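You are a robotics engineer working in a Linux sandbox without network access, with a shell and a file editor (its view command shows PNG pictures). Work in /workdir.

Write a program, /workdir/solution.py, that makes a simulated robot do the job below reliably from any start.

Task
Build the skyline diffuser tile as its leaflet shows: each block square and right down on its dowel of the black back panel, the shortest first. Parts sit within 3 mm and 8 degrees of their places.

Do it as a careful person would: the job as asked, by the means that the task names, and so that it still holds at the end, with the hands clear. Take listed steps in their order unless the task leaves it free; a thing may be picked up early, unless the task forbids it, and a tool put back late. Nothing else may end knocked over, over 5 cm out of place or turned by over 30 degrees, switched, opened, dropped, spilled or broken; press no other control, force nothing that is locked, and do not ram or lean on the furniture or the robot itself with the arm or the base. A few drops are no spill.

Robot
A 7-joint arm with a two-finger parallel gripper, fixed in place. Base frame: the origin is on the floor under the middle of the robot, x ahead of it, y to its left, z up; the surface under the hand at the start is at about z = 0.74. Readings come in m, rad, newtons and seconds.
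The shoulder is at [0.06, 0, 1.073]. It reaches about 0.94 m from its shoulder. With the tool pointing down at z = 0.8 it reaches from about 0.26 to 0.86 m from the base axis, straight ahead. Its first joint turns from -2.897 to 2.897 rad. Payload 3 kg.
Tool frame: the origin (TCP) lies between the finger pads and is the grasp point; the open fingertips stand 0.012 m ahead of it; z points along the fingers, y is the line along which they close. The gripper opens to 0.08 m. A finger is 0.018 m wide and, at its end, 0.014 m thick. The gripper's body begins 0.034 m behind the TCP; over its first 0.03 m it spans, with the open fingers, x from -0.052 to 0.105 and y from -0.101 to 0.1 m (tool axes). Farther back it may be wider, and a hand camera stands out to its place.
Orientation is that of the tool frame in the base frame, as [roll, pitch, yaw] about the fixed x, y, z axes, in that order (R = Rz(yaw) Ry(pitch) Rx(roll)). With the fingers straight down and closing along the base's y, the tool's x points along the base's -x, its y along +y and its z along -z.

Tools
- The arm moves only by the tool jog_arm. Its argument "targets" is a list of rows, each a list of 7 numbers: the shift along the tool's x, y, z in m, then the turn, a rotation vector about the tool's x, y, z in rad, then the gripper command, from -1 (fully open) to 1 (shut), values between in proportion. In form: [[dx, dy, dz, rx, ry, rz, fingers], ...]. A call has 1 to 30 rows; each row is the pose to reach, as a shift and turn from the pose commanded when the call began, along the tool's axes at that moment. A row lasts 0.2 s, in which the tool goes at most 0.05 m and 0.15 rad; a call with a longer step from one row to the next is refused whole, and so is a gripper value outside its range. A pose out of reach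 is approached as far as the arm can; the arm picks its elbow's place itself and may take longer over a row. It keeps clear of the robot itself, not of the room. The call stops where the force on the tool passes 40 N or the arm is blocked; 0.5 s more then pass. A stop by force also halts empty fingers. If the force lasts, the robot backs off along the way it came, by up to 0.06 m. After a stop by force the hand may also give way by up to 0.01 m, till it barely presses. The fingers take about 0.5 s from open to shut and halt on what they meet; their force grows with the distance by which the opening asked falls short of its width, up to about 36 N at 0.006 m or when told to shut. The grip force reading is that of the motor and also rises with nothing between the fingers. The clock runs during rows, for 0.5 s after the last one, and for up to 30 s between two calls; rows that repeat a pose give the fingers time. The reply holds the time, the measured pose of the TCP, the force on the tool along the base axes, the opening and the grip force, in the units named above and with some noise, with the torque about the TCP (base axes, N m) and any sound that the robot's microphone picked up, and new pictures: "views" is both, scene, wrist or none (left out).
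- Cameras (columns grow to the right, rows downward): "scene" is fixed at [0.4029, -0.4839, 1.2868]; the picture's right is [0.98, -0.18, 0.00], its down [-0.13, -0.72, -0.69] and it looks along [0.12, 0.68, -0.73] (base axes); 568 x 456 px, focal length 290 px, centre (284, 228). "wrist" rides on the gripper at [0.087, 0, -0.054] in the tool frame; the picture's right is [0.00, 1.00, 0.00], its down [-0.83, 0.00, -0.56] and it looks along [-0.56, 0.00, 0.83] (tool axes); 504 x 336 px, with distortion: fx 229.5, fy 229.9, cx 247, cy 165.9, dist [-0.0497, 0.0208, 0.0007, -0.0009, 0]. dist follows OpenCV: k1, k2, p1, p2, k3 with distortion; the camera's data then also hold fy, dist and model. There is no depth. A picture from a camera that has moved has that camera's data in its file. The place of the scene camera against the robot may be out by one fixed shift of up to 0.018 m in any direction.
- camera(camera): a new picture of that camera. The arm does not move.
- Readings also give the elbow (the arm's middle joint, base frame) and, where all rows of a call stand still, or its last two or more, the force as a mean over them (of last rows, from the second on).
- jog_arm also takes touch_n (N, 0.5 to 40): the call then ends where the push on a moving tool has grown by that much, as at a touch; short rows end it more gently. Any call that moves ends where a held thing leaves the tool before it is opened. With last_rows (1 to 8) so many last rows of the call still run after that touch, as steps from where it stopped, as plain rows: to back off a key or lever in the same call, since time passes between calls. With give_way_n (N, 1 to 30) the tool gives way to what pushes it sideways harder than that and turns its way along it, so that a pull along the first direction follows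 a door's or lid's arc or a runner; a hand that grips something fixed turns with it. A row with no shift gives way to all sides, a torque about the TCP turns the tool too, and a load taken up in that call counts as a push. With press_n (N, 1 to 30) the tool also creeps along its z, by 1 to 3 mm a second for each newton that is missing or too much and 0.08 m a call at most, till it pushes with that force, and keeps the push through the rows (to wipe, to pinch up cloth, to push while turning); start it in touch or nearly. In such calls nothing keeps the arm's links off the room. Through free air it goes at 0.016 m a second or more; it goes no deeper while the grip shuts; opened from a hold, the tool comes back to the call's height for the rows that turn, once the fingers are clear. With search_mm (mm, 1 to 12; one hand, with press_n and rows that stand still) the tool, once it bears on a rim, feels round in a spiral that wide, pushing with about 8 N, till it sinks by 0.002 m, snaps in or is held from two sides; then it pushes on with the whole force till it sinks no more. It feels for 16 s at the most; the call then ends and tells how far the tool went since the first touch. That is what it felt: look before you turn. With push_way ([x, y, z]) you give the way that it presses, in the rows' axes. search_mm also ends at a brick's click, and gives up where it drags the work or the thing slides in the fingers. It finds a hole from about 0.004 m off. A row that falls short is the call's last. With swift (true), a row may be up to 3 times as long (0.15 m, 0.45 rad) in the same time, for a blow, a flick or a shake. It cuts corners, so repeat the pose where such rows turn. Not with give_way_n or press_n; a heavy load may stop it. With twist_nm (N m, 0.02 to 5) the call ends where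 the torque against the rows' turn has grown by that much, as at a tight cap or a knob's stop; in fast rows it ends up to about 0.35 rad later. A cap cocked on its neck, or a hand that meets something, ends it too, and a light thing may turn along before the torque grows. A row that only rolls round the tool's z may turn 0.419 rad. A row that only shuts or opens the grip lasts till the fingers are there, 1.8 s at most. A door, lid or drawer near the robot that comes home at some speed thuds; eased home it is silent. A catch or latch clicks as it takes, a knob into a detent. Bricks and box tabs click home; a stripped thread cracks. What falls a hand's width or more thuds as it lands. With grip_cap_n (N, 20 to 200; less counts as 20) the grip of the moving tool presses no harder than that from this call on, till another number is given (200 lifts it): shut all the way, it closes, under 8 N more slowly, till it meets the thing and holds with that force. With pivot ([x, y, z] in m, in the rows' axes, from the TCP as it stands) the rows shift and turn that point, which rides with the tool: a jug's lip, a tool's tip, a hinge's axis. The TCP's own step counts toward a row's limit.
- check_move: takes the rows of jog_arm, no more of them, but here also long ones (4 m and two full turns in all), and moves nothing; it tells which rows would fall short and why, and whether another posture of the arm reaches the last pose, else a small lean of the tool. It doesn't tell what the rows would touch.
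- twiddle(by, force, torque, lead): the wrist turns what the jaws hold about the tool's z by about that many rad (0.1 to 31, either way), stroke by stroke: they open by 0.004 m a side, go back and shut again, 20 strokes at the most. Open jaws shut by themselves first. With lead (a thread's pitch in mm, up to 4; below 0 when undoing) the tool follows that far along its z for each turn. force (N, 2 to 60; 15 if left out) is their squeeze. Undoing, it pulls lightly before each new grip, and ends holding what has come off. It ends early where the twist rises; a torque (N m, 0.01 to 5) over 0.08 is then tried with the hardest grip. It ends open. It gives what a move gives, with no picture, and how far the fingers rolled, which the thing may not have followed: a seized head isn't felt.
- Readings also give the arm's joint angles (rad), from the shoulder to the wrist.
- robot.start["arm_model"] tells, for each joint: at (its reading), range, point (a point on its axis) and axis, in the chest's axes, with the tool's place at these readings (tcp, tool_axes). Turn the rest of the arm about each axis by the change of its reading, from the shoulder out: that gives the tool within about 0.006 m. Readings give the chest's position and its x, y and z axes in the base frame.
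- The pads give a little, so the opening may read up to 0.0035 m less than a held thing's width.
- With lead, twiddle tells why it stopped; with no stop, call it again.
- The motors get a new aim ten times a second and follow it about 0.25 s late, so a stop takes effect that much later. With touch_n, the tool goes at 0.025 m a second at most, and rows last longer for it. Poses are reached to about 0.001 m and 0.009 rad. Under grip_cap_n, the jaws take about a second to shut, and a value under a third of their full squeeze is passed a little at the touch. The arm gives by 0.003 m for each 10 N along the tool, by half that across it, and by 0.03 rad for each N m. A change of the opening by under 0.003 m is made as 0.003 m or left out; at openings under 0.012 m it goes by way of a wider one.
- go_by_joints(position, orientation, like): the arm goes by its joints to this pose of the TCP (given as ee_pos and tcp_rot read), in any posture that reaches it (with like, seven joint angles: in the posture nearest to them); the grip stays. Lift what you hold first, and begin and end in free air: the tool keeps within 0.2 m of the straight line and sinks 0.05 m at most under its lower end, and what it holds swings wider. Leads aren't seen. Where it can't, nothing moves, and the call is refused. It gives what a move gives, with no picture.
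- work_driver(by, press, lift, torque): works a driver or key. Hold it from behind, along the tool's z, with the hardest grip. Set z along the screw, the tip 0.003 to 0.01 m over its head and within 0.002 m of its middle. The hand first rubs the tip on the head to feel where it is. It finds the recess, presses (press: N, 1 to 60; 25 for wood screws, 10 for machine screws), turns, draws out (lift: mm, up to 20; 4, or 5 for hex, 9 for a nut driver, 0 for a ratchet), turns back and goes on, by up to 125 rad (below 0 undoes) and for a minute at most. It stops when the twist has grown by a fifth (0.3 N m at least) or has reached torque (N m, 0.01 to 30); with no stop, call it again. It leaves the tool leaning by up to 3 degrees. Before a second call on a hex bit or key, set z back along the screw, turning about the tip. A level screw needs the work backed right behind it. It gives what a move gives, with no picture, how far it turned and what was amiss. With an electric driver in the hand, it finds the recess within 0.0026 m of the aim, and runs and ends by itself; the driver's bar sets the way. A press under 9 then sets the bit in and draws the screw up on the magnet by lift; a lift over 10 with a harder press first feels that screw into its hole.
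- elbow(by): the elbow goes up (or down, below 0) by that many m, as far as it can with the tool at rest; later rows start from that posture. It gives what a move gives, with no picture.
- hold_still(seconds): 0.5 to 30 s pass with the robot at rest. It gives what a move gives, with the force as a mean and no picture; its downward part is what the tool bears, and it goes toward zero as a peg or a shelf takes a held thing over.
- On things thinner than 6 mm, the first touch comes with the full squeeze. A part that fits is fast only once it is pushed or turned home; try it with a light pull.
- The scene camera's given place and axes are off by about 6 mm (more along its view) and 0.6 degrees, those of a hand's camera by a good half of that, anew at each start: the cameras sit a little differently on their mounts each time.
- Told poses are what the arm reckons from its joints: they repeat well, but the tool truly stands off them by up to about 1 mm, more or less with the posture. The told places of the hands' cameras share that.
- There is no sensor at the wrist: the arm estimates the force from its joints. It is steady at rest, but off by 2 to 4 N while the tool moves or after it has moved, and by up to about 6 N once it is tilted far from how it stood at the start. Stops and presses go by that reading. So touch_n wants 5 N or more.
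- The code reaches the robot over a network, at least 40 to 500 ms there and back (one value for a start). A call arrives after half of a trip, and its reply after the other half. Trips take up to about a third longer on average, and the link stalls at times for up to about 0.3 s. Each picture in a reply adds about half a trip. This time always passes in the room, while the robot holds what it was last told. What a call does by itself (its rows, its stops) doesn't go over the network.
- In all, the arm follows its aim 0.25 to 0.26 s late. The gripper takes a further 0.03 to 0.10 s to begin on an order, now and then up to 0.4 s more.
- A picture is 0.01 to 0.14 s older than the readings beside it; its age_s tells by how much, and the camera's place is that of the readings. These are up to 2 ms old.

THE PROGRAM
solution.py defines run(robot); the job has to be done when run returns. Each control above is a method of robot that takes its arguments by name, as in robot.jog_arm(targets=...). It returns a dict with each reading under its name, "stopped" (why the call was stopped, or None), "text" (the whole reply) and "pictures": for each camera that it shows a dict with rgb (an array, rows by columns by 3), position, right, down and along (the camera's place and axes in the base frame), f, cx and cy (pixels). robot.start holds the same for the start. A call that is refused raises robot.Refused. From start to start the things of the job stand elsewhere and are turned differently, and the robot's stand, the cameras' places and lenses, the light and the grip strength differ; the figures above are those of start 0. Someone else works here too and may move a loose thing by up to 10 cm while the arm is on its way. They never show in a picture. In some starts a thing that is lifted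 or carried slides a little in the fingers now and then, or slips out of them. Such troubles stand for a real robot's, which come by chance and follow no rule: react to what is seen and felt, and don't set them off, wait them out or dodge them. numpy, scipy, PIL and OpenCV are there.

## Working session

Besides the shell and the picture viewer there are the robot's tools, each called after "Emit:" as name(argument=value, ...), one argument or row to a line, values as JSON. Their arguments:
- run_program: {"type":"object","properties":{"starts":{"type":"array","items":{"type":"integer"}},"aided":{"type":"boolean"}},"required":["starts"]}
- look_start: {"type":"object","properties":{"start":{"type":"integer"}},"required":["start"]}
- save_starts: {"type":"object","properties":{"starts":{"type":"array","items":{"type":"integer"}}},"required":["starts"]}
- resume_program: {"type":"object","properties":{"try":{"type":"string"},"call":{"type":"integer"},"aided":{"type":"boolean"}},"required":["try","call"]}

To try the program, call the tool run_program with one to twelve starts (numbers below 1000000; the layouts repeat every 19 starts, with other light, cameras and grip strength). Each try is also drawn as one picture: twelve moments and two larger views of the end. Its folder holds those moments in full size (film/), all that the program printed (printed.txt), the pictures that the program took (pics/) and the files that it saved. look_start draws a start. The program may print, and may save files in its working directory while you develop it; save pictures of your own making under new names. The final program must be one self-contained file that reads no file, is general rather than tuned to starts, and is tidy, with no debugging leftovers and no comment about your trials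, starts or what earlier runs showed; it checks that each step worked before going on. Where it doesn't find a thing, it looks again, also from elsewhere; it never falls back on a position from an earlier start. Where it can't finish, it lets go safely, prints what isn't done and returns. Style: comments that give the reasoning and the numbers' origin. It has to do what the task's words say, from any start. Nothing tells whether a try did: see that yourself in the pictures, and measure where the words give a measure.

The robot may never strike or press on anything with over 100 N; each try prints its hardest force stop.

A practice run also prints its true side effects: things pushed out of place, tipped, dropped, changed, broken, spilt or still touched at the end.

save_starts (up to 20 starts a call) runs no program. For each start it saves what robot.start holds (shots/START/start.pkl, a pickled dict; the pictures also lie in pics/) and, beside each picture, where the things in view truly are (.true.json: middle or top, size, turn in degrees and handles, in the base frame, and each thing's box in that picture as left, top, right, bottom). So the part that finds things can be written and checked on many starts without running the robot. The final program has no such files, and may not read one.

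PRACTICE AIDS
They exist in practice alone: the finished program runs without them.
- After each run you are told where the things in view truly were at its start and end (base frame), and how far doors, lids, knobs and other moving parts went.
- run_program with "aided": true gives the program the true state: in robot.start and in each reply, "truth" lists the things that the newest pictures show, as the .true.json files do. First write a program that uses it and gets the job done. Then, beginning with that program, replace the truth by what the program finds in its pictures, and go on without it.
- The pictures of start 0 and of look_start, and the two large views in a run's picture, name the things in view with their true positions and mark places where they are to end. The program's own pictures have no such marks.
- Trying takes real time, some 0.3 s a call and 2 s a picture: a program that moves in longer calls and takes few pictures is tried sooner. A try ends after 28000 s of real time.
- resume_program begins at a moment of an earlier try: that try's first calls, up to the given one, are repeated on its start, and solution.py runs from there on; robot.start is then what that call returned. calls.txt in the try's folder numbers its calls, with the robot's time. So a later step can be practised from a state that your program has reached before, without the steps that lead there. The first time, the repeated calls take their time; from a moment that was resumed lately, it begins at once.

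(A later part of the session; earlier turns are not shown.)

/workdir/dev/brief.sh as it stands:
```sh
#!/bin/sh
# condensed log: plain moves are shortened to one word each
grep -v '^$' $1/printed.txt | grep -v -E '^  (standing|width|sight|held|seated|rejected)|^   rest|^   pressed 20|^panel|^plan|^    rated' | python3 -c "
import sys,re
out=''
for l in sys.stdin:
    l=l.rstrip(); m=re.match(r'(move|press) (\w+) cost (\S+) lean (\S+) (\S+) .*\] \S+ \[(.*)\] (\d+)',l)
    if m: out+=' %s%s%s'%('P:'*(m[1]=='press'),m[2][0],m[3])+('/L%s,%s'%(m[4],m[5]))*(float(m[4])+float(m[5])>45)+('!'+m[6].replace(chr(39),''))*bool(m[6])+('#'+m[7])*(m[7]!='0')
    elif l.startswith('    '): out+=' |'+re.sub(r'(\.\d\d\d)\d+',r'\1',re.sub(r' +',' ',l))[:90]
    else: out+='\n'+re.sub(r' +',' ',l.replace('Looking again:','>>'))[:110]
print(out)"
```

Emit:
run_program(
  starts=[2007,3000,3001,3002,3003,3004,3005,3006,3007,3008,3009,3010],
)

```text
start 2007: the program ran to its end; ended at 2364 s after 1264 calls; force stops 0; side effects: tile grey0 on the floor; picture: runs/025_start2007/film.png
truly, at the start (base frame, m): white diffuser block middle [0.582, 0.291, 0.754], turned 153.0 degrees; white diffuser block middle [0.415, 0.07, 0.754], turned -95.0 degrees; orange diffuser block middle [0.549, -0.189, 0.762], turned 178.0 degrees; orange diffuser block middle [0.434, 0.152, 0.762], turned -118.0 degrees; teal diffuser block middle [0.67, 0.243, 0.769], turned -75.0 degrees; teal diffuser block middle [0.339, -0.083, 0.769], turned -147.0 degrees; grey diffuser block middle [0.545, -0.314, 0.777], turned -40.0 degrees; grey diffuser block middle [0.32, 0.191, 0.777], turned -57.0 degrees; brown diffuser block middle [0.692, -0.122, 0.784], turned 14.0 degrees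; brown diffuser block middle [0.506, 0.217, 0.784], turned 43.0 degrees; diffuser leaflet middle [0.856, 0.0, 0.873], turned -92.0 degrees
truly, at the end (base frame, m): white diffuser block middle [0.561, 0.036, 0.766], turned -90.0 degrees; white diffuser block middle [0.519, 0.117, 0.766], turned -90.0 degrees; orange diffuser block middle [0.561, -0.005, 0.774], turned 90.0 degrees; orange diffuser block middle [0.52, 0.077, 0.774], turned 180.0 degrees; teal diffuser block middle [0.519, -0.005, 0.781], turned -180.0 degrees; teal diffuser block middle [0.56, 0.118, 0.781], turned -180.0 degrees; grey diffuser block middle [0.52, 0.036, 0.789], turned 180.0 degrees; brown diffuser block middle [0.692, -0.122, 0.784], turned 14.0 degrees; brown diffuser block middle [0.38, -0.243, 0.784], turned -82.0 degrees; diffuser leaflet middle [0.856, 0.0, 0.873], turned -92.0 degrees; snake plant middle [0.427, 0.528, 0.807], turned 180.0 degrees

start 3000: the program ran to its end; ended at 1503 s after 956 calls; force stops 0; side effects: none; picture: runs/025_start3000/film.png
truly, at the start (base frame, m): white diffuser block middle [0.634, 0.284, 0.754], turned 118.0 degrees; white diffuser block middle [0.343, -0.013, 0.754], turned -94.0 degrees; orange diffuser block middle [0.4, -0.121, 0.762], turned -21.0 degrees; orange diffuser block middle [0.383, 0.153, 0.762], turned -94.0 degrees; teal diffuser block middle [0.697, 0.367, 0.769], turned -138.0 degrees; teal diffuser block middle [0.421, 0.067, 0.769], turned -75.0 degrees; grey diffuser block middle [0.544, -0.103, 0.777], turned 159.0 degrees; grey diffuser block middle [0.354, 0.307, 0.777], turned -44.0 degrees; brown diffuser block middle [0.661, 0.031, 0.784], turned -156.0 degrees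; brown diffuser block middle [0.443, 0.26, 0.784], turned 178.0 degrees
truly, at the end (base frame, m): white diffuser block middle [0.519, 0.216, 0.766], turned 90.0 degrees; white diffuser block middle [0.561, 0.135, 0.766], turned -1.0 degrees; orange diffuser block middle [0.561, 0.094, 0.774], turned 180.0 degrees; orange diffuser block middle [0.519, 0.175, 0.774], turned -1.0 degrees; teal diffuser block middle [0.56, 0.216, 0.781], turned -1.0 degrees; teal diffuser block middle [0.519, 0.093, 0.781], turned -90.0 degrees; grey diffuser block middle [0.52, 0.134, 0.789], turned -91.0 degrees; grey diffuser block middle [0.56, 0.053, 0.789], turned -90.0 degrees; brown diffuser block middle [0.56, 0.176, 0.796], turned 180.0 degrees; brown diffuser block middle [0.519, 0.053, 0.796], turned -180.0 degrees; diffuser leaflet middle [0.827, 0.089, 0.873], turned -97.0 degrees

start 3001: the program ran to its end; ended at 517 s after 333 calls; force stops 0; side effects: none; picture: runs/025_start3001/film.png
truly, at the start (base frame, m): white diffuser block middle [0.569, 0.242, 0.754], turned -120.0 degrees; white diffuser block middle [0.313, 0.028, 0.754], turned 61.0 degrees; orange diffuser block middle [0.62, -0.309, 0.762], turned -90.0 degrees; orange diffuser block middle [0.4, 0.051, 0.762], turned 20.0 degrees; teal diffuser block middle [0.66, 0.197, 0.769], turned -60.0 degrees; teal diffuser block middle [0.461, -0.127, 0.769], turned 131.0 degrees; grey diffuser block middle [0.681, -0.241, 0.777], turned 3.0 degrees; grey diffuser block middle [0.324, 0.137, 0.777], turned -123.0 degrees; brown diffuser block middle [0.626, -0.153, 0.784], turned -115.0 degrees; brown diffuser block middle [0.432, 0.19, 0.784], turned -34.0 degrees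; snake plant middle [0.44, 0.49, 0.8], turned 180.0 degrees
truly, at the end (base frame, m): white diffuser block middle [0.519, 0.117, 0.766], turned -180.0 degrees; white diffuser block middle [0.561, 0.035, 0.766], turned 0.0 degrees; orange diffuser block middle [0.561, -0.006, 0.774], turned 180.0 degrees; orange diffuser block middle [0.519, 0.076, 0.774], turned -180.0 degrees; teal diffuser block middle [0.561, 0.116, 0.781], turned 0.0 degrees; teal diffuser block middle [0.519, -0.007, 0.781], turned -180.0 degrees; grey diffuser block middle [0.561, -0.048, 0.789], turned 90.0 degrees; grey diffuser block middle [0.52, 0.034, 0.789], turned 88.0 degrees; brown diffuser block middle [0.56, 0.075, 0.796], turned -91.0 degrees; brown diffuser block middle [0.519, -0.048, 0.796], turned -90.0 degrees; diffuser leaflet middle [0.81, 0.026, 0.873], turned -89.0 degrees

start 3002: the program ran to its end; ended at 615 s after 371 calls; force stops 0; side effects: none; picture: runs/025_start3002/film.png
truly, at the start (base frame, m): white diffuser block middle [0.758, 0.208, 0.754], turned 62.0 degrees; white diffuser block middle [0.557, -0.037, 0.754], turned -110.0 degrees; orange diffuser block middle [0.746, -0.25, 0.762], turned -167.0 degrees; orange diffuser block middle [0.556, 0.072, 0.762], turned -110.0 degrees; teal diffuser block middle [0.778, 0.105, 0.769], turned 23.0 degrees; teal diffuser block middle [0.584, -0.163, 0.769], turned -101.0 degrees; grey diffuser block middle [0.677, -0.327, 0.777], turned -84.0 degrees; grey diffuser block middle [0.498, 0.185, 0.777], turned 53.0 degrees; brown diffuser block middle [0.824, -0.144, 0.784], turned 94.0 degrees; brown diffuser block middle [0.619, 0.168, 0.784], turned -155.0 degrees
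truly, at the end (base frame, m): white diffuser block middle [0.711, -0.015, 0.766], turned -90.0 degrees; white diffuser block middle [0.669, 0.067, 0.766], turned -90.0 degrees; orange diffuser block middle [0.67, 0.026, 0.774], turned -90.0 degrees; orange diffuser block middle [0.711, -0.055, 0.774], turned 90.0 degrees; teal diffuser block middle [0.71, 0.068, 0.781], turned 0.0 degrees; teal diffuser block middle [0.67, -0.056, 0.781], turned -90.0 degrees; grey diffuser block middle [0.67, -0.014, 0.789], turned -180.0 degrees; grey diffuser block middle [0.71, -0.097, 0.789], turned 90.0 degrees; brown diffuser block middle [0.71, 0.026, 0.796], turned 90.0 degrees; brown diffuser block middle [0.669, -0.097, 0.796], turned -90.0 degrees; diffuser leaflet middle [1.004, -0.015, 0.873], turned -90.0 degrees; red scrap tray middle [0.53, -0.455, 0.752], turned -90.0 degrees

start 3003: the program ran to its end; ended at 981 s after 549 calls; force stops 0; side effects: none; picture: runs/025_start3003/film.png
truly, at the start (base frame, m): white diffuser block middle [0.618, 0.236, 0.754], turned 72.0 degrees; white diffuser block middle [0.38, -0.104, 0.754], turned -16.0 degrees; orange diffuser block middle [0.54, -0.35, 0.762], turned 112.0 degrees; orange diffuser block middle [0.418, 0.071, 0.762], turned -112.0 degrees; teal diffuser block middle [0.693, 0.172, 0.769], turned -64.0 degrees; teal diffuser block middle [0.459, -0.228, 0.769], turned -39.0 degrees; grey diffuser block middle [0.635, -0.278, 0.777], turned 134.0 degrees; grey diffuser block middle [0.503, 0.169, 0.777], turned -61.0 degrees; brown diffuser block middle [0.701, -0.14, 0.784], turned -39.0 degrees; brown diffuser block middle [0.404, 0.174, 0.784], turned -114.0 degrees
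truly, at the end (base frame, m): white diffuser block middle [0.56, -0.014, 0.766], turned 0.0 degrees; white diffuser block middle [0.519, 0.067, 0.766], turned 90.0 degrees; orange diffuser block middle [0.561, -0.056, 0.774], turned 0.0 degrees; orange diffuser block middle [0.519, 0.027, 0.774], turned 90.0 degrees; teal diffuser block middle [0.56, 0.068, 0.781], turned -90.0 degrees; teal diffuser block middle [0.519, -0.056, 0.781], turned 0.0 degrees; grey diffuser block middle [0.519, -0.014, 0.789], turned 90.0 degrees; grey diffuser block middle [0.56, -0.097, 0.789], turned -90.0 degrees; brown diffuser block middle [0.561, 0.027, 0.796], turned 180.0 degrees; brown diffuser block middle [0.519, -0.096, 0.796], turned -180.0 degrees; diffuser leaflet middle [0.854, -0.015, 0.873], turned -90.0 degrees

start 3004: the program ran to its end; ended at 1236 s after 742 calls; force stops 0; side effects: none; picture: runs/025_start3004/film.png
truly, at the start (base frame, m): white diffuser block middle [0.298, 0.552, 0.754], turned -120.0 degrees; white diffuser block middle [0.391, 0.29, 0.754], turned -2.0 degrees; orange diffuser block middle [0.671, 0.141, 0.762], turned -19.0 degrees; orange diffuser block middle [0.287, 0.289, 0.762], turned 130.0 degrees; teal diffuser block middle [0.401, 0.605, 0.769], turned -90.0 degrees; teal diffuser block middle [0.423, 0.201, 0.769], turned -49.0 degrees; grey diffuser block middle [0.67, 0.354, 0.777], turned -17.0 degrees; grey diffuser block middle [0.205, 0.3, 0.777], turned -65.0 degrees; brown diffuser block middle [0.601, 0.414, 0.784], turned 150.0 degrees; brown diffuser block middle [0.312, 0.383, 0.784], turned 32.0 degrees; diffuser leaflet middle [0.703, 0.584, 0.873], turned -44.0 degrees
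truly, at the end (base frame, m): white diffuser block middle [0.443, 0.421, 0.766], turned -135.0 degrees; white diffuser block middle [0.356, 0.449, 0.766], turned 135.0 degrees; orange diffuser block middle [0.385, 0.421, 0.774], turned 45.0 degrees; orange diffuser block middle [0.472, 0.392, 0.774], turned 45.0 degrees; teal diffuser block middle [0.385, 0.479, 0.781], turned 45.0 degrees; teal diffuser block middle [0.442, 0.362, 0.781], turned -45.0 degrees; grey diffuser block middle [0.414, 0.391, 0.789], turned 45.0 degrees; grey diffuser block middle [0.501, 0.363, 0.789], turned -45.0 degrees; brown diffuser block middle [0.413, 0.45, 0.796], turned 45.0 degrees; brown diffuser block middle [0.471, 0.333, 0.796], turned 45.0 degrees; diffuser leaflet middle [0.705, 0.586, 0.873], turned -44.0 degrees

start 3005: the program ran to its end; ended at 528 s after 328 calls; force stops 0; side effects: none; picture: runs/025_start3005/film.png
truly, at the start (base frame, m): white diffuser block middle [0.566, 0.321, 0.754], turned 24.0 degrees; white diffuser block middle [0.438, 0.16, 0.754], turned 101.0 degrees; orange diffuser block middle [0.483, -0.061, 0.762], turned 172.0 degrees; orange diffuser block middle [0.375, 0.137, 0.762], turned -85.0 degrees; teal diffuser block middle [0.65, 0.366, 0.769], turned -65.0 degrees; teal diffuser block middle [0.461, 0.023, 0.769], turned -108.0 degrees; grey diffuser block middle [0.65, -0.072, 0.777], turned -95.0 degrees; grey diffuser block middle [0.354, 0.218, 0.777], turned -36.0 degrees; brown diffuser block middle [0.556, -0.061, 0.784], turned 97.0 degrees; brown diffuser block middle [0.382, 0.338, 0.784], turned 148.0 degrees
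truly, at the end (base frame, m): white diffuser block middle [0.519, 0.217, 0.766], turned 90.0 degrees; white diffuser block middle [0.561, 0.134, 0.766], turned -180.0 degrees; orange diffuser block middle [0.561, 0.094, 0.774], turned -90.0 degrees; orange diffuser block middle [0.52, 0.175, 0.774], turned -90.0 degrees; teal diffuser block middle [0.56, 0.217, 0.781], turned 180.0 degrees; teal diffuser block middle [0.519, 0.094, 0.781], turned -90.0 degrees; grey diffuser block middle [0.52, 0.134, 0.789], turned -1.0 degrees; grey diffuser block middle [0.561, 0.052, 0.789], turned -90.0 degrees; brown diffuser block middle [0.519, 0.052, 0.796], turned 90.0 degrees; brown diffuser block middle [0.56, 0.176, 0.796], turned 90.0 degrees; diffuser leaflet middle [0.822, 0.115, 0.873], turned -95.0 degrees

start 3006: the program ran to its end; ended at 1941 s after 911 calls; force stops 0; side effects: none; picture: runs/025_start3006/film.png
truly, at the start (base frame, m): white diffuser block middle [0.63, 0.247, 0.754], turned 1.0 degrees; white diffuser block middle [0.432, 0.099, 0.754], turned -88.0 degrees; orange diffuser block middle [0.712, -0.107, 0.762], turned -12.0 degrees; orange diffuser block middle [0.413, 0.176, 0.762], turned -112.0 degrees; teal diffuser block middle [0.712, 0.176, 0.769], turned -30.0 degrees; teal diffuser block middle [0.44, -0.062, 0.769], turned -97.0 degrees; grey diffuser block middle [0.537, -0.14, 0.777], turned -70.0 degrees; grey diffuser block middle [0.359, 0.107, 0.777], turned -102.0 degrees; brown diffuser block middle [0.668, -0.039, 0.784], turned -104.0 degrees; brown diffuser block middle [0.508, 0.228, 0.784], turned 52.0 degrees; diffuser leaflet middle [0.86, 0.147, 0.873], turned -91.0 degrees
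truly, at the end (base frame, m): white diffuser block middle [0.52, 0.166, 0.766], turned 90.0 degrees; white diffuser block middle [0.561, 0.086, 0.766], turned 0.0 degrees; orange diffuser block middle [0.52, 0.125, 0.774], turned 180.0 degrees; orange diffuser block middle [0.56, 0.044, 0.774], turned -90.0 degrees; teal diffuser block middle [0.561, 0.168, 0.781], turned -90.0 degrees; teal diffuser block middle [0.519, 0.044, 0.781], turned -180.0 degrees; grey diffuser block middle [0.52, 0.085, 0.789], turned 0.0 degrees; grey diffuser block middle [0.56, 0.004, 0.789], turned 180.0 degrees; brown diffuser block middle [0.56, 0.127, 0.796], turned -90.0 degrees; brown diffuser block middle [0.519, 0.003, 0.796], turned 0.0 degrees; diffuser leaflet middle [0.86, 0.147, 0.873], turned -91.0 degrees

start 3007: the program ran to its end; ended at 1084 s after 564 calls; force stops 0; side effects: none; picture: runs/025_start3007/film.png
truly, at the start (base frame, m): white diffuser block middle [0.552, 0.223, 0.754], turned -110.0 degrees; white diffuser block middle [0.313, -0.106, 0.754], turned -100.0 degrees; orange diffuser block middle [0.475, -0.304, 0.762], turned 123.0 degrees; orange diffuser block middle [0.402, 0.087, 0.762], turned -73.0 degrees; teal diffuser block middle [0.612, 0.144, 0.769], turned -85.0 degrees; teal diffuser block middle [0.466, -0.187, 0.769], turned -54.0 degrees; grey diffuser block middle [0.665, -0.211, 0.777], turned 17.0 degrees; grey diffuser block middle [0.334, 0.187, 0.777], turned 100.0 degrees; brown diffuser block middle [0.573, -0.222, 0.784], turned 64.0 degrees; brown diffuser block middle [0.436, 0.171, 0.784], turned 123.0 degrees; red scrap tray middle [0.38, -0.455, 0.752], turned -90.0 degrees;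 microphone capsule middle [0.59, -0.495, 0.753], turned -90.0 degrees
truly, at the end (base frame, m): white diffuser block middle [0.56, -0.015, 0.766], turned -90.0 degrees; white diffuser block middle [0.519, 0.067, 0.766], turned -90.0 degrees; orange diffuser block middle [0.519, 0.026, 0.774], turned 180.0 degrees; orange diffuser block middle [0.561, -0.055, 0.774], turned 90.0 degrees; teal diffuser block middle [0.56, 0.067, 0.781], turned 180.0 degrees; teal diffuser block middle [0.519, -0.055, 0.781], turned 0.0 degrees; grey diffuser block middle [0.519, -0.014, 0.789], turned -89.0 degrees; grey diffuser block middle [0.56, -0.096, 0.789], turned 0.0 degrees; brown diffuser block middle [0.56, 0.026, 0.796], turned 90.0 degrees; brown diffuser block middle [0.519, -0.096, 0.796], turned -180.0 degrees; diffuser leaflet middle [0.853, 0.053, 0.873], turned -90.0 degrees

start 3008: the program ran to its end; ended at 1027 s after 565 calls; force stops 0; side effects: none; picture: runs/025_start3008/film.png
truly, at the start (base frame, m): white diffuser block middle [0.332, 0.657, 0.754], turned -55.0 degrees; white diffuser block middle [0.436, 0.331, 0.754], turned 3.0 degrees; orange diffuser block middle [0.58, 0.198, 0.762], turned -100.0 degrees; orange diffuser block middle [0.287, 0.478, 0.762], turned -25.0 degrees; teal diffuser block middle [0.447, 0.646, 0.769], turned -48.0 degrees; teal diffuser block middle [0.301, 0.344, 0.769], turned -58.0 degrees; grey diffuser block middle [0.62, 0.35, 0.777], turned -99.0 degrees; grey diffuser block middle [0.243, 0.399, 0.777], turned 97.0 degrees; brown diffuser block middle [0.638, 0.438, 0.784], turned 121.0 degrees; brown diffuser block middle [0.192, 0.521, 0.784], turned -101.0 degrees
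truly, at the end (base frame, m): white diffuser block middle [0.355, 0.521, 0.766], turned -135.0 degrees; white diffuser block middle [0.443, 0.492, 0.766], turned -45.0 degrees; orange diffuser block middle [0.383, 0.492, 0.774], turned 135.0 degrees; orange diffuser block middle [0.472, 0.463, 0.774], turned -45.0 degrees; teal diffuser block middle [0.442, 0.434, 0.781], turned -45.0 degrees; teal diffuser block middle [0.384, 0.549, 0.781], turned -45.0 degrees; grey diffuser block middle [0.412, 0.463, 0.789], turned -135.0 degrees; grey diffuser block middle [0.501, 0.434, 0.789], turned -135.0 degrees; brown diffuser block middle [0.471, 0.404, 0.796], turned 135.0 degrees; brown diffuser block middle [0.413, 0.52, 0.796], turned 135.0 degrees; diffuser leaflet middle [0.69, 0.657, 0.873], turned -45.0 degrees

start 3009: the program ran to its end; ended at 667 s after 364 calls; force stops 0; side effects: none; picture: runs/025_start3009/film.png
truly, at the start (base frame, m): white diffuser block middle [0.361, 0.801, 0.754], turned -63.0 degrees; white diffuser block middle [0.378, 0.438, 0.754], turned 113.0 degrees; orange diffuser block middle [0.521, 0.343, 0.762], turned -7.0 degrees; orange diffuser block middle [0.293, 0.469, 0.762], turned -31.0 degrees; teal diffuser block middle [0.357, 0.692, 0.769], turned 129.0 degrees; teal diffuser block middle [0.374, 0.329, 0.769], turned 44.0 degrees; grey diffuser block middle [0.65, 0.297, 0.777], turned 18.0 degrees; grey diffuser block middle [0.16, 0.483, 0.777], turned -152.0 degrees; brown diffuser block middle [0.566, 0.493, 0.784], turned -33.0 degrees; brown diffuser block middle [0.256, 0.579, 0.784], turned 46.0 degrees; red scrap tray middle [0.626, 0.124, 0.752], turned -45.0 degrees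; diffuser leaflet middle [0.625, 0.647, 0.873], turned -42.0 degrees; microphone capsule middle [0.803, 0.244, 0.753], turned -45.0 degrees
truly, at the end (base frame, m): white diffuser block middle [0.443, 0.563, 0.766], turned 135.0 degrees; white diffuser block middle [0.354, 0.591, 0.766], turned 135.0 degrees; orange diffuser block middle [0.471, 0.535, 0.774], turned -45.0 degrees; orange diffuser block middle [0.384, 0.562, 0.774], turned -45.0 degrees; teal diffuser block middle [0.442, 0.504, 0.781], turned 135.0 degrees; teal diffuser block middle [0.384, 0.62, 0.781], turned 45.0 degrees; grey diffuser block middle [0.414, 0.534, 0.789], turned 133.0 degrees; grey diffuser block middle [0.5, 0.504, 0.789], turned -136.0 degrees; brown diffuser block middle [0.413, 0.591, 0.796], turned -45.0 degrees; brown diffuser block middle [0.47, 0.476, 0.796], turned 45.0 degrees; diffuser leaflet middle [0.625, 0.647, 0.873], turned -42.0 degrees

start 3010: the program ran to its end; ended at 556 s after 353 calls; force stops 0; side effects: none; picture: runs/025_start3010/film.png
truly, at the start (base frame, m): white diffuser block middle [0.479, 0.269, 0.754], turned -62.0 degrees; white diffuser block middle [0.336, 0.098, 0.754], turned -110.0 degrees; orange diffuser block middle [0.501, -0.217, 0.762], turned 4.0 degrees; orange diffuser block middle [0.422, 0.09, 0.762], turned -39.0 degrees; teal diffuser block middle [0.667, 0.177, 0.769], turned 37.0 degrees; teal diffuser block middle [0.445, -0.127, 0.769], turned -109.0 degrees; grey diffuser block middle [0.592, -0.145, 0.777], turned -90.0 degrees; grey diffuser block middle [0.327, 0.192, 0.777], turned 60.0 degrees; brown diffuser block middle [0.657, -0.017, 0.784], turned -43.0 degrees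; brown diffuser block middle [0.458, 0.19, 0.784], turned 109.0 degrees
truly, at the end (base frame, m): white diffuser block middle [0.52, 0.117, 0.766], turned 180.0 degrees; white diffuser block middle [0.561, 0.035, 0.766], turned 0.0 degrees; orange diffuser block middle [0.519, 0.075, 0.774], turned 90.0 degrees; orange diffuser block middle [0.56, -0.006, 0.774], turned -91.0 degrees; teal diffuser block middle [0.561, 0.117, 0.781], turned -90.0 degrees; teal diffuser block middle [0.519, -0.007, 0.781], turned -90.0 degrees; grey diffuser block middle [0.52, 0.034, 0.789], turned 0.0 degrees; grey diffuser block middle [0.56, -0.047, 0.789], turned -90.0 degrees; brown diffuser block middle [0.56, 0.076, 0.796], turned 0.0 degrees; brown diffuser block middle [0.519, -0.047, 0.796], turned 90.0 degrees; diffuser leaflet middle [0.817, -0.022, 0.873], turned -93.0 degrees
```

```bash
cd /workdir/dev; ./brief.sh ../runs/025_start2007 | cut -c1-260 | head -40; ./brief.sh ../runs/025_start2007 | tail -n +41 | cut -c1-60 | awk '{printf "%s; ", $0}' | cut -c1-2500
```

```text
 w4.0 w22.2!brown b1.9
 examine brown [ 0.38 -0.246 0.784] 4 | tumbled 0.61 | holes None 0.031 | found brown [ 0.380 -0.243 0.784] [-0.01 0. 1. ] 0.61 w6.2 o1.2
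>> the orange block is not where it was.
 examine orange [ 0.625 -0.142 0.762] 4 | holes None 0.049 | found orange [ 0.624 -0.141 0.761] [-0. 0. 1.] 0.71 o1.8 o3.0
>> the block slipped out of the fingers.
 examine orange [ 0.627 -0.276 0.762] 4 | tumbled 0.5 | holes 0.117 0.538 | found orange [ 0.628 -0.277 0.760] [ 0.82 0.57 -0. ] 0.5 o30.5!grey g3.0
>> the block slipped out of the fingers.
 examine grey [0.696 0.313 0.76 ] 4 | tumbled -0.01
 examine grey [ 0.54 -0.05 0.76] 4 | tumbled -0.03
 examine grey [0.567 0.115 0.76 ] 4 | tumbled -0.01
 examine grey [0.442 0.227 0.74 ] 4 | tumbled -0.02
 examine grey [ 0.684 -0.452 0.76 ] 1
 examine grey [0.888 0.31 0.76 ] 1 o13.6
 examine orange [ 0.501 -0.185 0.766] 4 | holes 1.030 0.063 | found orange [ 0.499 -0.190 0.76 ] [ 0.39 0.92 -0. ] 0.74 o7.3/L40,33
 slid? [-2.1, 0.6, -0.0, 0.6, 8.4, -0.6] share 0.80
 examine orange [ 0.531 -0.245 0.766] 4 | holes None 0.036 | found orange [ 0.537 -0.234 0.761] [-0. 0. 1.] 0.73 o1.1
>> the block slipped out of the fingers.
 examine orange [ 0.527 -0.218 0.762] 4 | holes 0.671 0.118 | found orange [ 0.526 -0.219 0.76 ] [-0.29 0.96 -0. ] 0.66
 examine grey [0.696 0.313 0.76 ] 4 | tumbled 0.01
 examine grey [ 0.501 -0.05 0.76 ] 4 | tumbled -0.01
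 examine grey [0.567 0.115 0.76 ] 4 | tumbled -0.02
 examine grey [0.442 0.227 0.74 ] 4 | tumbled -0.04
 examine grey [0.888 0.31 0.76 ] 1 o8.1/L20,53
 examine orange [ 0.532 -0.246 0.766] 4 | holes None 0.043 | found orange [ 0.534 -0.256 0.761] [-0. 0. 1.] 0.72 o1.5
>> the block slipped out of the fingers.
 examine orange [ 0.554 -0.364 0.762] 4 | tumbled 0.57 | holes 0.091 0.356 | found orange [ 0.553 -0.365 0.76 ] [ 0.99 -0.14 -0. ] 0.6
 examine grey [0.696 0.313 0.76 ] 4 | tumbled 0.02
 examine grey [0.567 0.115 0.76 ] 4 | tumbled -0.02
 examine grey [ 0.501 -0.05 0.76 ] 4 | tumbled -0.01
 examine grey [0.442 0.227 0.74 ] 4 | tumbled -0.04
 examine grey [0.879 0.31 0.76 ] 1 o8.3
 examine orange [ 0.501 -0.185 0.76 ] 4 | holes 0.120 0.566 | found orange [ 0.500 -0.185 0.76 ] [ 0.92 -0.39 0. ] 0.77 o6.9/L40,33
 examine orange [ 0.53 -0.246 0.766] 4 | holes None 0.044 | found orange [ 0.533 -0.24 0.761] [0. 0. 1.] 0.65 o2.4 t0.7 t2.9 g4.1
 examine grey [ 0.507 -0.05 0.76 ] 4 | tumbled -0.02
 examine grey [ 0.573 -0.053 0.76 ] 4 | tumbled -0.01
 examine grey [0.573 0.067 0.76 ] 4 | tumbled -0.02
 examine grey [0.321 0.191 0.74 ] 4 | tumbled 0.01
 examine grey [ 0.687 -0.353 0.76 ] 2 | tumbled 0.05
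 examine grey [ 0.498 -0.044 0.76 ] 4 | tumbled -0.02
 examine grey [0.846 0.337 0.76 ] 1
 examine grey [0.321 0.191 0.74 ] 4 | tumbled 0.02;  examine grey [ 0.54 -0.053 0.76 ] 4 | tumbled -0.02;  examine grey [0.531 0.112 0.76 ] 4 | tumbled -0.03;  examine grey [0.57 0.061 0.76 ] 4 | tumbled -0.03;  examine grey [0.423 0.343 0.76 ] 4 | tumbled -0.0;  examine grey [ 0.498 -0.062 0.76 ] 4 | tumbled -0.02;  examine grey [ 0.258 -0.068 0.76 ] 1;  examine grey [ 0.546 -0.053 0.76 ] 4 | tumbled -0.02;  examine grey [0.321 0.191 0.74 ] 4 | tumbled 0.0;  examine grey [0.567 0.076 0.76 ] 4 | tumbled -0.02; Stopping: the next grey block cannot be found.; Not done: the brown block is missing from place 5 from the l; Not done: the brown block is missing from place 2 from the l; Not done: the grey block is missing from place 5 from the le; 7 of 10 blocks are on their dowels.; 
```

View /workdir/runs/025_start2007/film.png

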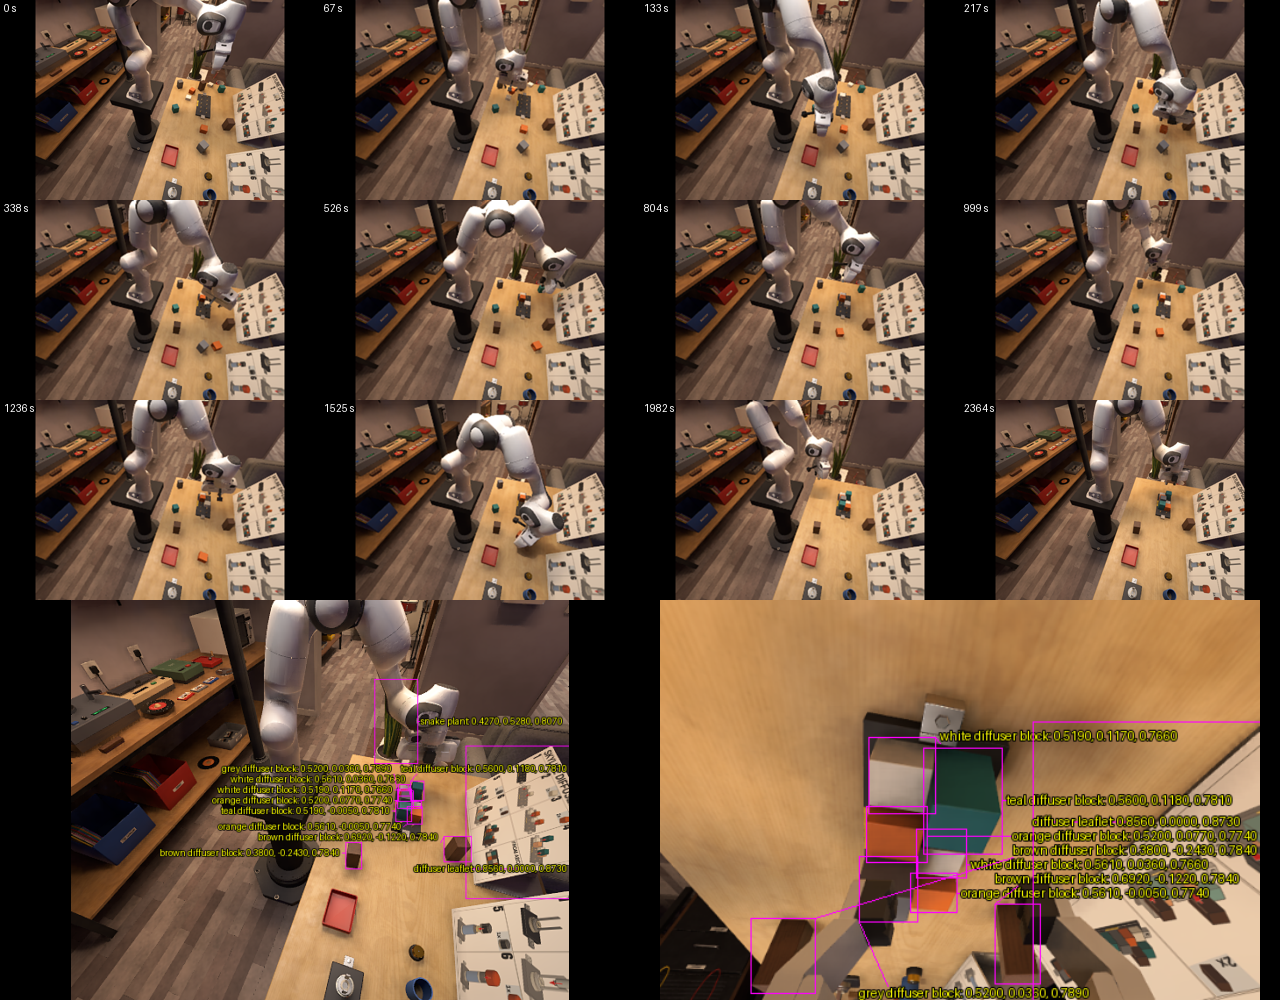

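```bash
cd /workdir/dev; ls; wc -l parts/*; cat brief.sh; cat tr.py
```

```text
benches.pkl
brief.sh
build.sh
cases
cfg.py
cs.py
drop.py
e.py
e70.py
e71.py
e72.py
e73.py
e74.py
e75.py
e76.py
e77.py
e78.py
edit1.py
exp_base.py
final.sh
geo.py
held.pkl
judge.py
lib.py
m.py
mont.py
parts
parts_before_tidy
parts_v2
parts_v3
parts_v4
parts_v5
parts_v6
pics.py
plans.py
replay.py
s35.py
searches.pkl
stats.py
sum31.py
sum55.py
surveys.pkl
t1.py
t10.py
t11.py
t12.py
t13.py
t14.py
t15.py
t2.py
t20.py
t21.py
t22.py
t23.py
t24.py
t25.py
t26.py
t27.py
t3.py
t30.py
t31.py
t32.py
t33.py
t34.py
t35.py
t4.py
t40.py
t41.py
t42.py
t5.py
t50.py
t51.py
t52.py
t53.py
t54.py
t55.py
t56.py
t57.py
t58.py
t59.py
t6.py
t60.py
t61.py
t62.py
t63.py
t64.py
t65.py
t66.py
t67.py
t7.py
t8.py
t9.py
tones.npy
tr.py
trip.py
unw.py
wp.npy
wrap.py
x_survey.py
    95 parts/10_head.py
   171 parts/20_geometry.py
   208 parts/30_view.py
   121 parts/40_panel.py
    91 parts/45_leaflet.py
   198 parts/50_blocks.py
   138 parts/60_arm.py
   154 parts/70_plan.py
   377 parts/75_bench.py
   461 parts/80_job.py
  2014 total
#!/bin/sh
# condensed log: plain moves are shortened to one word each
grep -v '^$' $1/printed.txt | grep -v -E '^  (standing|width|sight|held|seated|rejected)|^   rest|^   pressed 20|^panel|^plan|^    rated' | python3 -c "
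import sys,re
out=''
for l in sys.stdin:
    l=l.rstrip(); m=re.match(r'(move|press) (\w+) cost (\S+) lean (\S+) (\S+) .*\] \S+ \[(.*)\] (\d+)',l)
    if m: out+=' %s%s%s'%('P:'*(m[1]=='press'),m[2][0],m[3])+('/L%s,%s'%(m[4],m[5]))*(float(m[4])+float(m[5])>45)+('!'+m[6].replace(chr(39),''))*bool(m[6])+('#'+m[7])*(m[7]!='0')
    elif l.startswith('    '): out+=' |'+re.sub(r'(\.\d\d\d)\d+',r'\1',re.sub(r' +',' ',l))[:90]
    else: out+='\n'+re.sub(r' +',' ',l.replace('Looking again:','>>'))[:110]
print(out)"
import pickle,numpy as np,sys
np.set_printoptions(suppress=True,linewidth=200,precision=3)
from scipy.spatial.transform import Rotation as R
log=pickle.load(open(sys.argv[1]+'/log.pkl','rb'))
def show(a,b,cams=False):
    for i in range(a,min(b,len(log))):
        n,kw,r=log[i]
        if n=='check_move': continue
        if n=='camera':
            if cams: print(i,'camera')
            continue
        ax=R.from_euler('xyz',r['tcp_rot']).as_matrix()
        print(i,n[:5],len(kw.get('targets',[])),'t%.0f'%r['time'],np.array(r['ee_pos']),'z',ax[:,2].round(2),np.array(r['joint angles']).round(1),'w%.3f'%r['width'],np.round(r['ft_force']).astype(int),(r['stopped'] or '')[:40],'SHORT'*('out of reach' in r['text']))
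if sys.argv[2].isdigit(): show(int(sys.argv[2]),int(sys.argv[3]),len(sys.argv)>4)
else:
    for i,(n,kw,r) in enumerate(log):
        if n!='check_move' and sys.argv[2] in r['text']: print(i,n,r['text'][:int(sys.argv[3])].replace('\n',' '))
```

```bash
cd /workdir/dev; cat parts/10_head* parts/60_arm*
```

```text
"""Builds the skyline diffuser tile.

The program finds the back panel, calibrates the hand camera on it and reads the colour plan
from the leaflet. Then it takes the blocks, shortest first. Each is looked at before the grip,
measured in the hand over its dowel, lowered by feel past its neighbours, pressed down and
checked in a picture. A block that has been moved or dropped is searched for again, and stood
up if it has fallen over.

Lengths are in m, angles in rad, forces in N. Poses are 4 x 4 matrices in the base frame.
"""
import itertools
from contextlib import suppress
from dataclasses import dataclass
from functools import cached_property
from typing import Callable

import cv2
import numpy as np
from scipy.ndimage import gaussian_filter1d, maximum_filter, uniform_filter
from scipy.optimize import linear_sum_assignment
from scipy.spatial.transform import Rotation

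# --- The kit: the measured sizes and colours of its parts. Where they stand is found by camera. ---
SIDE = 0.040                    # every block is 40 mm square
HEIGHTS = {"white": 0.028, "orange": 0.043, "teal": 0.058, "grey": 0.073, "brown": 0.088}
PANEL = np.array([0.101, 0.224, 0.012])     # front to back, left to right, thickness
LABEL = np.array([0.008, 0.060])            # the yellow FRONT label, at the front edge
CLAMP = np.array([0.026, 0.028, 0.026])     # holds each end of the panel; bolt head included
PITCH = 0.041                   # between dowels, which leaves 1 mm between blocks
DOWEL = np.array([0.008, 0.008, 0.014])
SLOTS = list(itertools.product(range(2), range(5)))     # (row from the front, column from the left)
LEAFLET = np.array([0.10, 0.42, 0.297])     # the depth of its stand, and an A3 sheet
LEAFLET_LEAN = 0.45
DRAWING_SCALE = 0.335           # the drawing FROM ABOVE, against the real panel
DRAWING_HEIGHT = 0.063          # of its middle over the table
DRAWING_ASIDE = 0.151           # from its middle to the sheet's

# Colours as (brightness, red over green, blue over green), all logarithms and all relative to
# the wooden table, which cancels the light and the camera's colour cast.
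# Shade is lit by the wood, and so is redder. Per colour: in full light, in shade darker by 1, the spread.
TONES = {
    "white": ((0.38, -0.15, 0.27), (-0.62, 0.03, 0.09), (0.35, 0.06, 0.08)),
    "orange": ((-0.24, 0.43, -0.29), (-1.24, 0.65, -0.79), (0.45, 0.12, 0.22)),
    "teal": ((-0.37, -0.83, 0.34), (-1.37, -0.79, 0.18), (0.50, 0.24, 0.16)),
    "grey": ((-0.17, -0.18, 0.37), (-1.17, 0.01, 0.16), (0.35, 0.07, 0.10)),
    "brown": ((-0.65, 0.13, 0.09), (-1.65, 0.28, -0.23), (0.42, 0.07, 0.12)),
}
# The same for the printed colours, relative to the paper round them.
PRINTED = {"white": (-0.26, 0.01, -0.05), "orange": (-0.89, 0.63, -0.49), "teal": (-1.06, -0.57, 0.03),
           "grey": (-0.83, -0.01, 0.04), "brown": (-1.24, 0.24, -0.14)}
PRINT_SPREAD = np.array([0.15, 0.12, 0.15])

# --- The robot, from its description. ---
TABLE = 0.74                    # the work surface; checked against the pictures of the panel
SHOULDER = np.array([0.06, 0.0, 1.073])
FULLY_OPEN = 0.08
FINGERTIP = 0.012               # ahead of the TCP
CAMERA = np.array([0.087, 0.0, -0.054])     # in the tool frame
CAMERA_SLANT = 0.595            # between the camera's view and the fingers
UP = np.array([0.0, 0.0, 1.0])

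# --- How the work is done. ---
OPENINGS = (0.068, 0.052)       # to take a block: 14 or 6 mm to spare on each side
RELEASE = 0.047                 # to let go of it between its neighbours
APPROACH = 0.09                 # above a grip: there the fingers clear the tallest block
TOUCH = 10                      # the force reading is off by up to 6 N while the arm moves
SEATED = 0.0018                 # how far above the panel a block may measure; the task allows 3 mm
SQUARE = 0.045                  # how far it may be turned; by then a corner fills the 1 mm gap
SURE = 0.3                      # the least certainty for a block; a perfect match would give 1
CELL = 0.003                    # of the grid on which blocks are looked for; about 1.5 px from afar
PATIENCE = 40                   # steps without a new block on the panel; one fall can take five

# Places for the hand as (x, y, z, yaw, lean) in the frame of the panel, once that is found.
# From 0.38 m up, a picture takes in about 0.9 m by 0.6 m of the table.
OVERVIEW = ((-0.06, 0.11, 0.38, 0, 0.33), (-0.06, -0.18, 0.38, 0, 0.33))
OUTSKIRTS = ((-0.2, 0.05, 0.38, 0, 0.45), (-0.2, -0.3, 0.38, 0, 0.45), (0, -0.35, 0.38, 0, 0.1),
             (0, 0.1, 0.38, 0, 0.1))
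# A leaflet is looked for behind the panel first, then to its sides.
READING_PLACES = ((0.06, -0.10, 0.24, 0, -0.1), (0.06, -0.2, 0.3, 0, -0.1), (0.06, 0.05, 0.3, 0, -0.2),
                  (0, 0, 0.3, 1.5, -0.4), (0, 0, 0.3, -1.5, -0.4))
# Two views of the tile, so that a low block hidden by a tall one in one shows in the other.
TILE_PLACES = ((-0.06, 0.05, 0.21, 0, 0.3), (-0.09, -0.05, 0.21, 0, 0.15))
# Turning the hand shows the camera's sideways errors; tipping it shows the one along the fingers.
CALIBRATION_PLACES = ((0, 0.04, 0.14, -np.pi / 2, 0), (-0.07, 0, 0.14, 0, -0.3), (0, 0, 0.14, 0, 0.3),
                      (0, -0.04, 0.14, np.pi / 2, 0))


class Setback(Exception):
    """A step did not work out; the block is looked for again and taken afresh."""


class GiveUp(Exception):
    """The job cannot be finished."""


# ------------------------------------------------------------------------------ the arm

def azimuth(position):
    """The direction in which the arm points to reach a position."""
    return heading(position - SHOULDER)


def twist(at):
    """The hand's yaw against the arm's direction, counted as the last joint can turn it.

    That joint's range lets the hand turn from about -120 to +210 degrees.
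    """
    yaw = heading(at[..., :3, 1]) - np.pi / 2
    return wrap(yaw - azimuth(at[..., :3, 3]) - np.pi / 4) + np.pi / 4


def way(start, end, step, angle):
    """Poses along a straight line, at most step and angle apart, starting and ending gently."""
    yaws = [twist(at) + azimuth(at[:3, 3]) for at in (start, end)]
    leans = [turn(-yaw * UP) @ at[:3, :3] for yaw, at in zip(yaws, (start, end))]
    shift, spin = end[:3, 3] - start[:3, 3], yaws[1] - yaws[0]
    tip = turn_vector(leans[1] @ leans[0].T)
    # The eased pace peaks at 1.5 times its mean.
    count = int(1.5 * max(np.linalg.norm(shift) / step, (abs(spin) + np.linalg.norm(tip)) / angle)) + 1
    shares = [s * s * (3 - 2 * s) for s in np.arange(1, count + 1) / count]
    return [pose(start[:3, 3] + s * shift, turn((yaws[0] + s * spin) * UP) @ turn(s * tip) @ leans[0])
            for s in shares]


class Arm:
    """Moves the tool to poses in the base frame, and notices when a held block is lost."""

    def __init__(self, robot):
        self.robot = robot
        self.reply = robot.start
        self.aim = self.tool        # rows count from the commanded pose, so that is kept track of
        self.opening = FULLY_OPEN
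        self.holding = False
        self.at_limit = False       # whether the last move fell short
        self.mount, self.reference = np.eye(4), None        # for its views; both are learnt at the panel

    @property
    def tool(self):
        return tool_pose(self.reply)

    def rows(self, poses):
        """The poses as rows for jog_arm."""
        rows, before = [], np.zeros(3)
        for at in poses:
            step = np.linalg.inv(self.aim) @ at
            spin = turn_vector(step[:3, :3])
            # Past half a turn the vector has to grow on, or the hand would go back the other way.
            before = min(spin, spin - 2 * np.pi * unit(spin), key=lambda vector: np.linalg.norm(vector - before))
            rows.append(np.r_[step[:3, 3], before, 1 - 2 * self.opening / FULLY_OPEN].tolist())
        return rows

    def jog(self, poses, **options):
        """Runs through the poses. Returns False if the hand met something on the way."""
        for first in range(0, len(poses), 20):      # a call takes 30 rows at most
            part = poses[first:first + 20]
            self.reply = self.robot.jog_arm(targets=self.rows(part), **options)
            self.at_limit = "out of reach" in self.reply["text"]
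            self.aim = self.tool if self.reply["stopped"] or self.at_limit else part[-1]
            if self.holding and (self.reply["width"] < SIDE / 2 or "left the tool" in self.reply["text"]):
                self.holding = False
                raise Setback("the block slipped out of the fingers")
            if self.at_limit:
                raise Setback("a pose was out of reach")
            if self.reply["stopped"]:
                return False
        return True

    def move(self, poses):
        """A move that should meet nothing; two rows at rest let the arm catch up with its aim."""
        if not self.jog(poses + poses[-1:] * 2):
            raise Setback("a move was stopped: " + self.reply["stopped"])

    def go(self, *targets):
        """A brisk move through free air, from one target to the next."""
        step = 0.035 if self.holding else 0.045     # a row may go 0.05 m and turn 0.15 rad
        self.move([at for start, end in zip((self.aim,) + targets, targets) for at in way(start, end, step, 0.14)])
        # Joint friction leaves the tool a little off its aim, any way round. Leaning towards the
        # readings evens that out and keeps the reckoned aim from drifting.
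        self.aim = nudged(self.aim, 0.4 * difference(self.aim, self.tool))
        self.lift_elbow()

    def glide(self, target):
        """A slow move next to other things. It takes out the error that the readings show."""
        self.move(way(self.aim, nudged(self.aim, difference(self.tool, target)), 0.015, 0.05))

    def rise(self, by):
        self.move(way(self.aim, shifted(self.aim, UP * by), 0.02, 0.05))

    def feel(self, shifts, force=TOUCH, step=0.0025):
        """A slow move through shifts from the present aim. Returns False if it ends at a touch."""
        shifts = np.r_[np.zeros((1, 3)), np.atleast_2d(shifts)]
        poses = [shifted(self.aim, shift) for start, end in zip(shifts, shifts[1:])
                 for shift in np.linspace(start, end, int(np.linalg.norm(end - start) / step) + 2)[1:]]
        return self.jog(poses + poses[-1:], touch_n=force)

    def set_fingers(self, opening):
        self.opening, self.holding = opening, False
        with suppress(Setback):     # the fingers work even with the arm at a limit
            self.jog([self.aim] * 3)        # they take 0.5 s

    def lift_elbow(self):
        """The elbow drifts aside as the arm works, and the third joint winds up with it."""
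        if abs(self.reply["joint angles"][2]) > 0.4:
            self.reply = self.robot.elbow(by=0.3)

    def unwind(self):
        """Brings an arm that is wound up, or at a limit, back to its plain posture, high over the table."""
        # The third and fifth joints are near 0 in that posture; 1.3 is about half way to their stops.
        if max(abs(self.reply["joint angles"][joint]) for joint in (2, 4)) < 1.3 and not self.at_limit:
            return
        with suppress(Setback):     # the hand may swing wide on this way, so it rises first if it can
            self.rise(max(TABLE + 0.35 - self.aim[2, 3], 0))
        yaw = azimuth(self.tool[:3, 3])
        with suppress(self.robot.Refused):
            self.reply = self.robot.go_by_joints(position=(turn(yaw * UP) @ (0.45, 0, TABLE + 0.4)).tolist(),
                                                 orientation=[np.pi, 0, float(wrap(yaw + np.pi))],
                                                 like=[float(yaw), 0, 0, 2, 0, 1.3, 0])
            self.aim, self.at_limit = self.tool, False
        print("  unwound", np.round(self.reply["joint angles"], 1))  #D

    def can_reach(self, *targets):
        """Whether the arm can go through these poses, one after the other, from where it is."""
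        poses = [at for start, end in zip((self.aim,) + targets, targets) for at in way(start, end, 1.0, 1.5)]
        with suppress(self.robot.Refused):      # more turning in all than can be checked
            return "would fall short" not in self.robot.check_move(targets=self.rows(poses))["text"]
        return False

    def look(self):
        """A view from the hand camera."""
        picture = self.robot.camera(camera="wrist")
        return View({**self.reply, **picture}, mount=self.mount, reference=self.reference)
```

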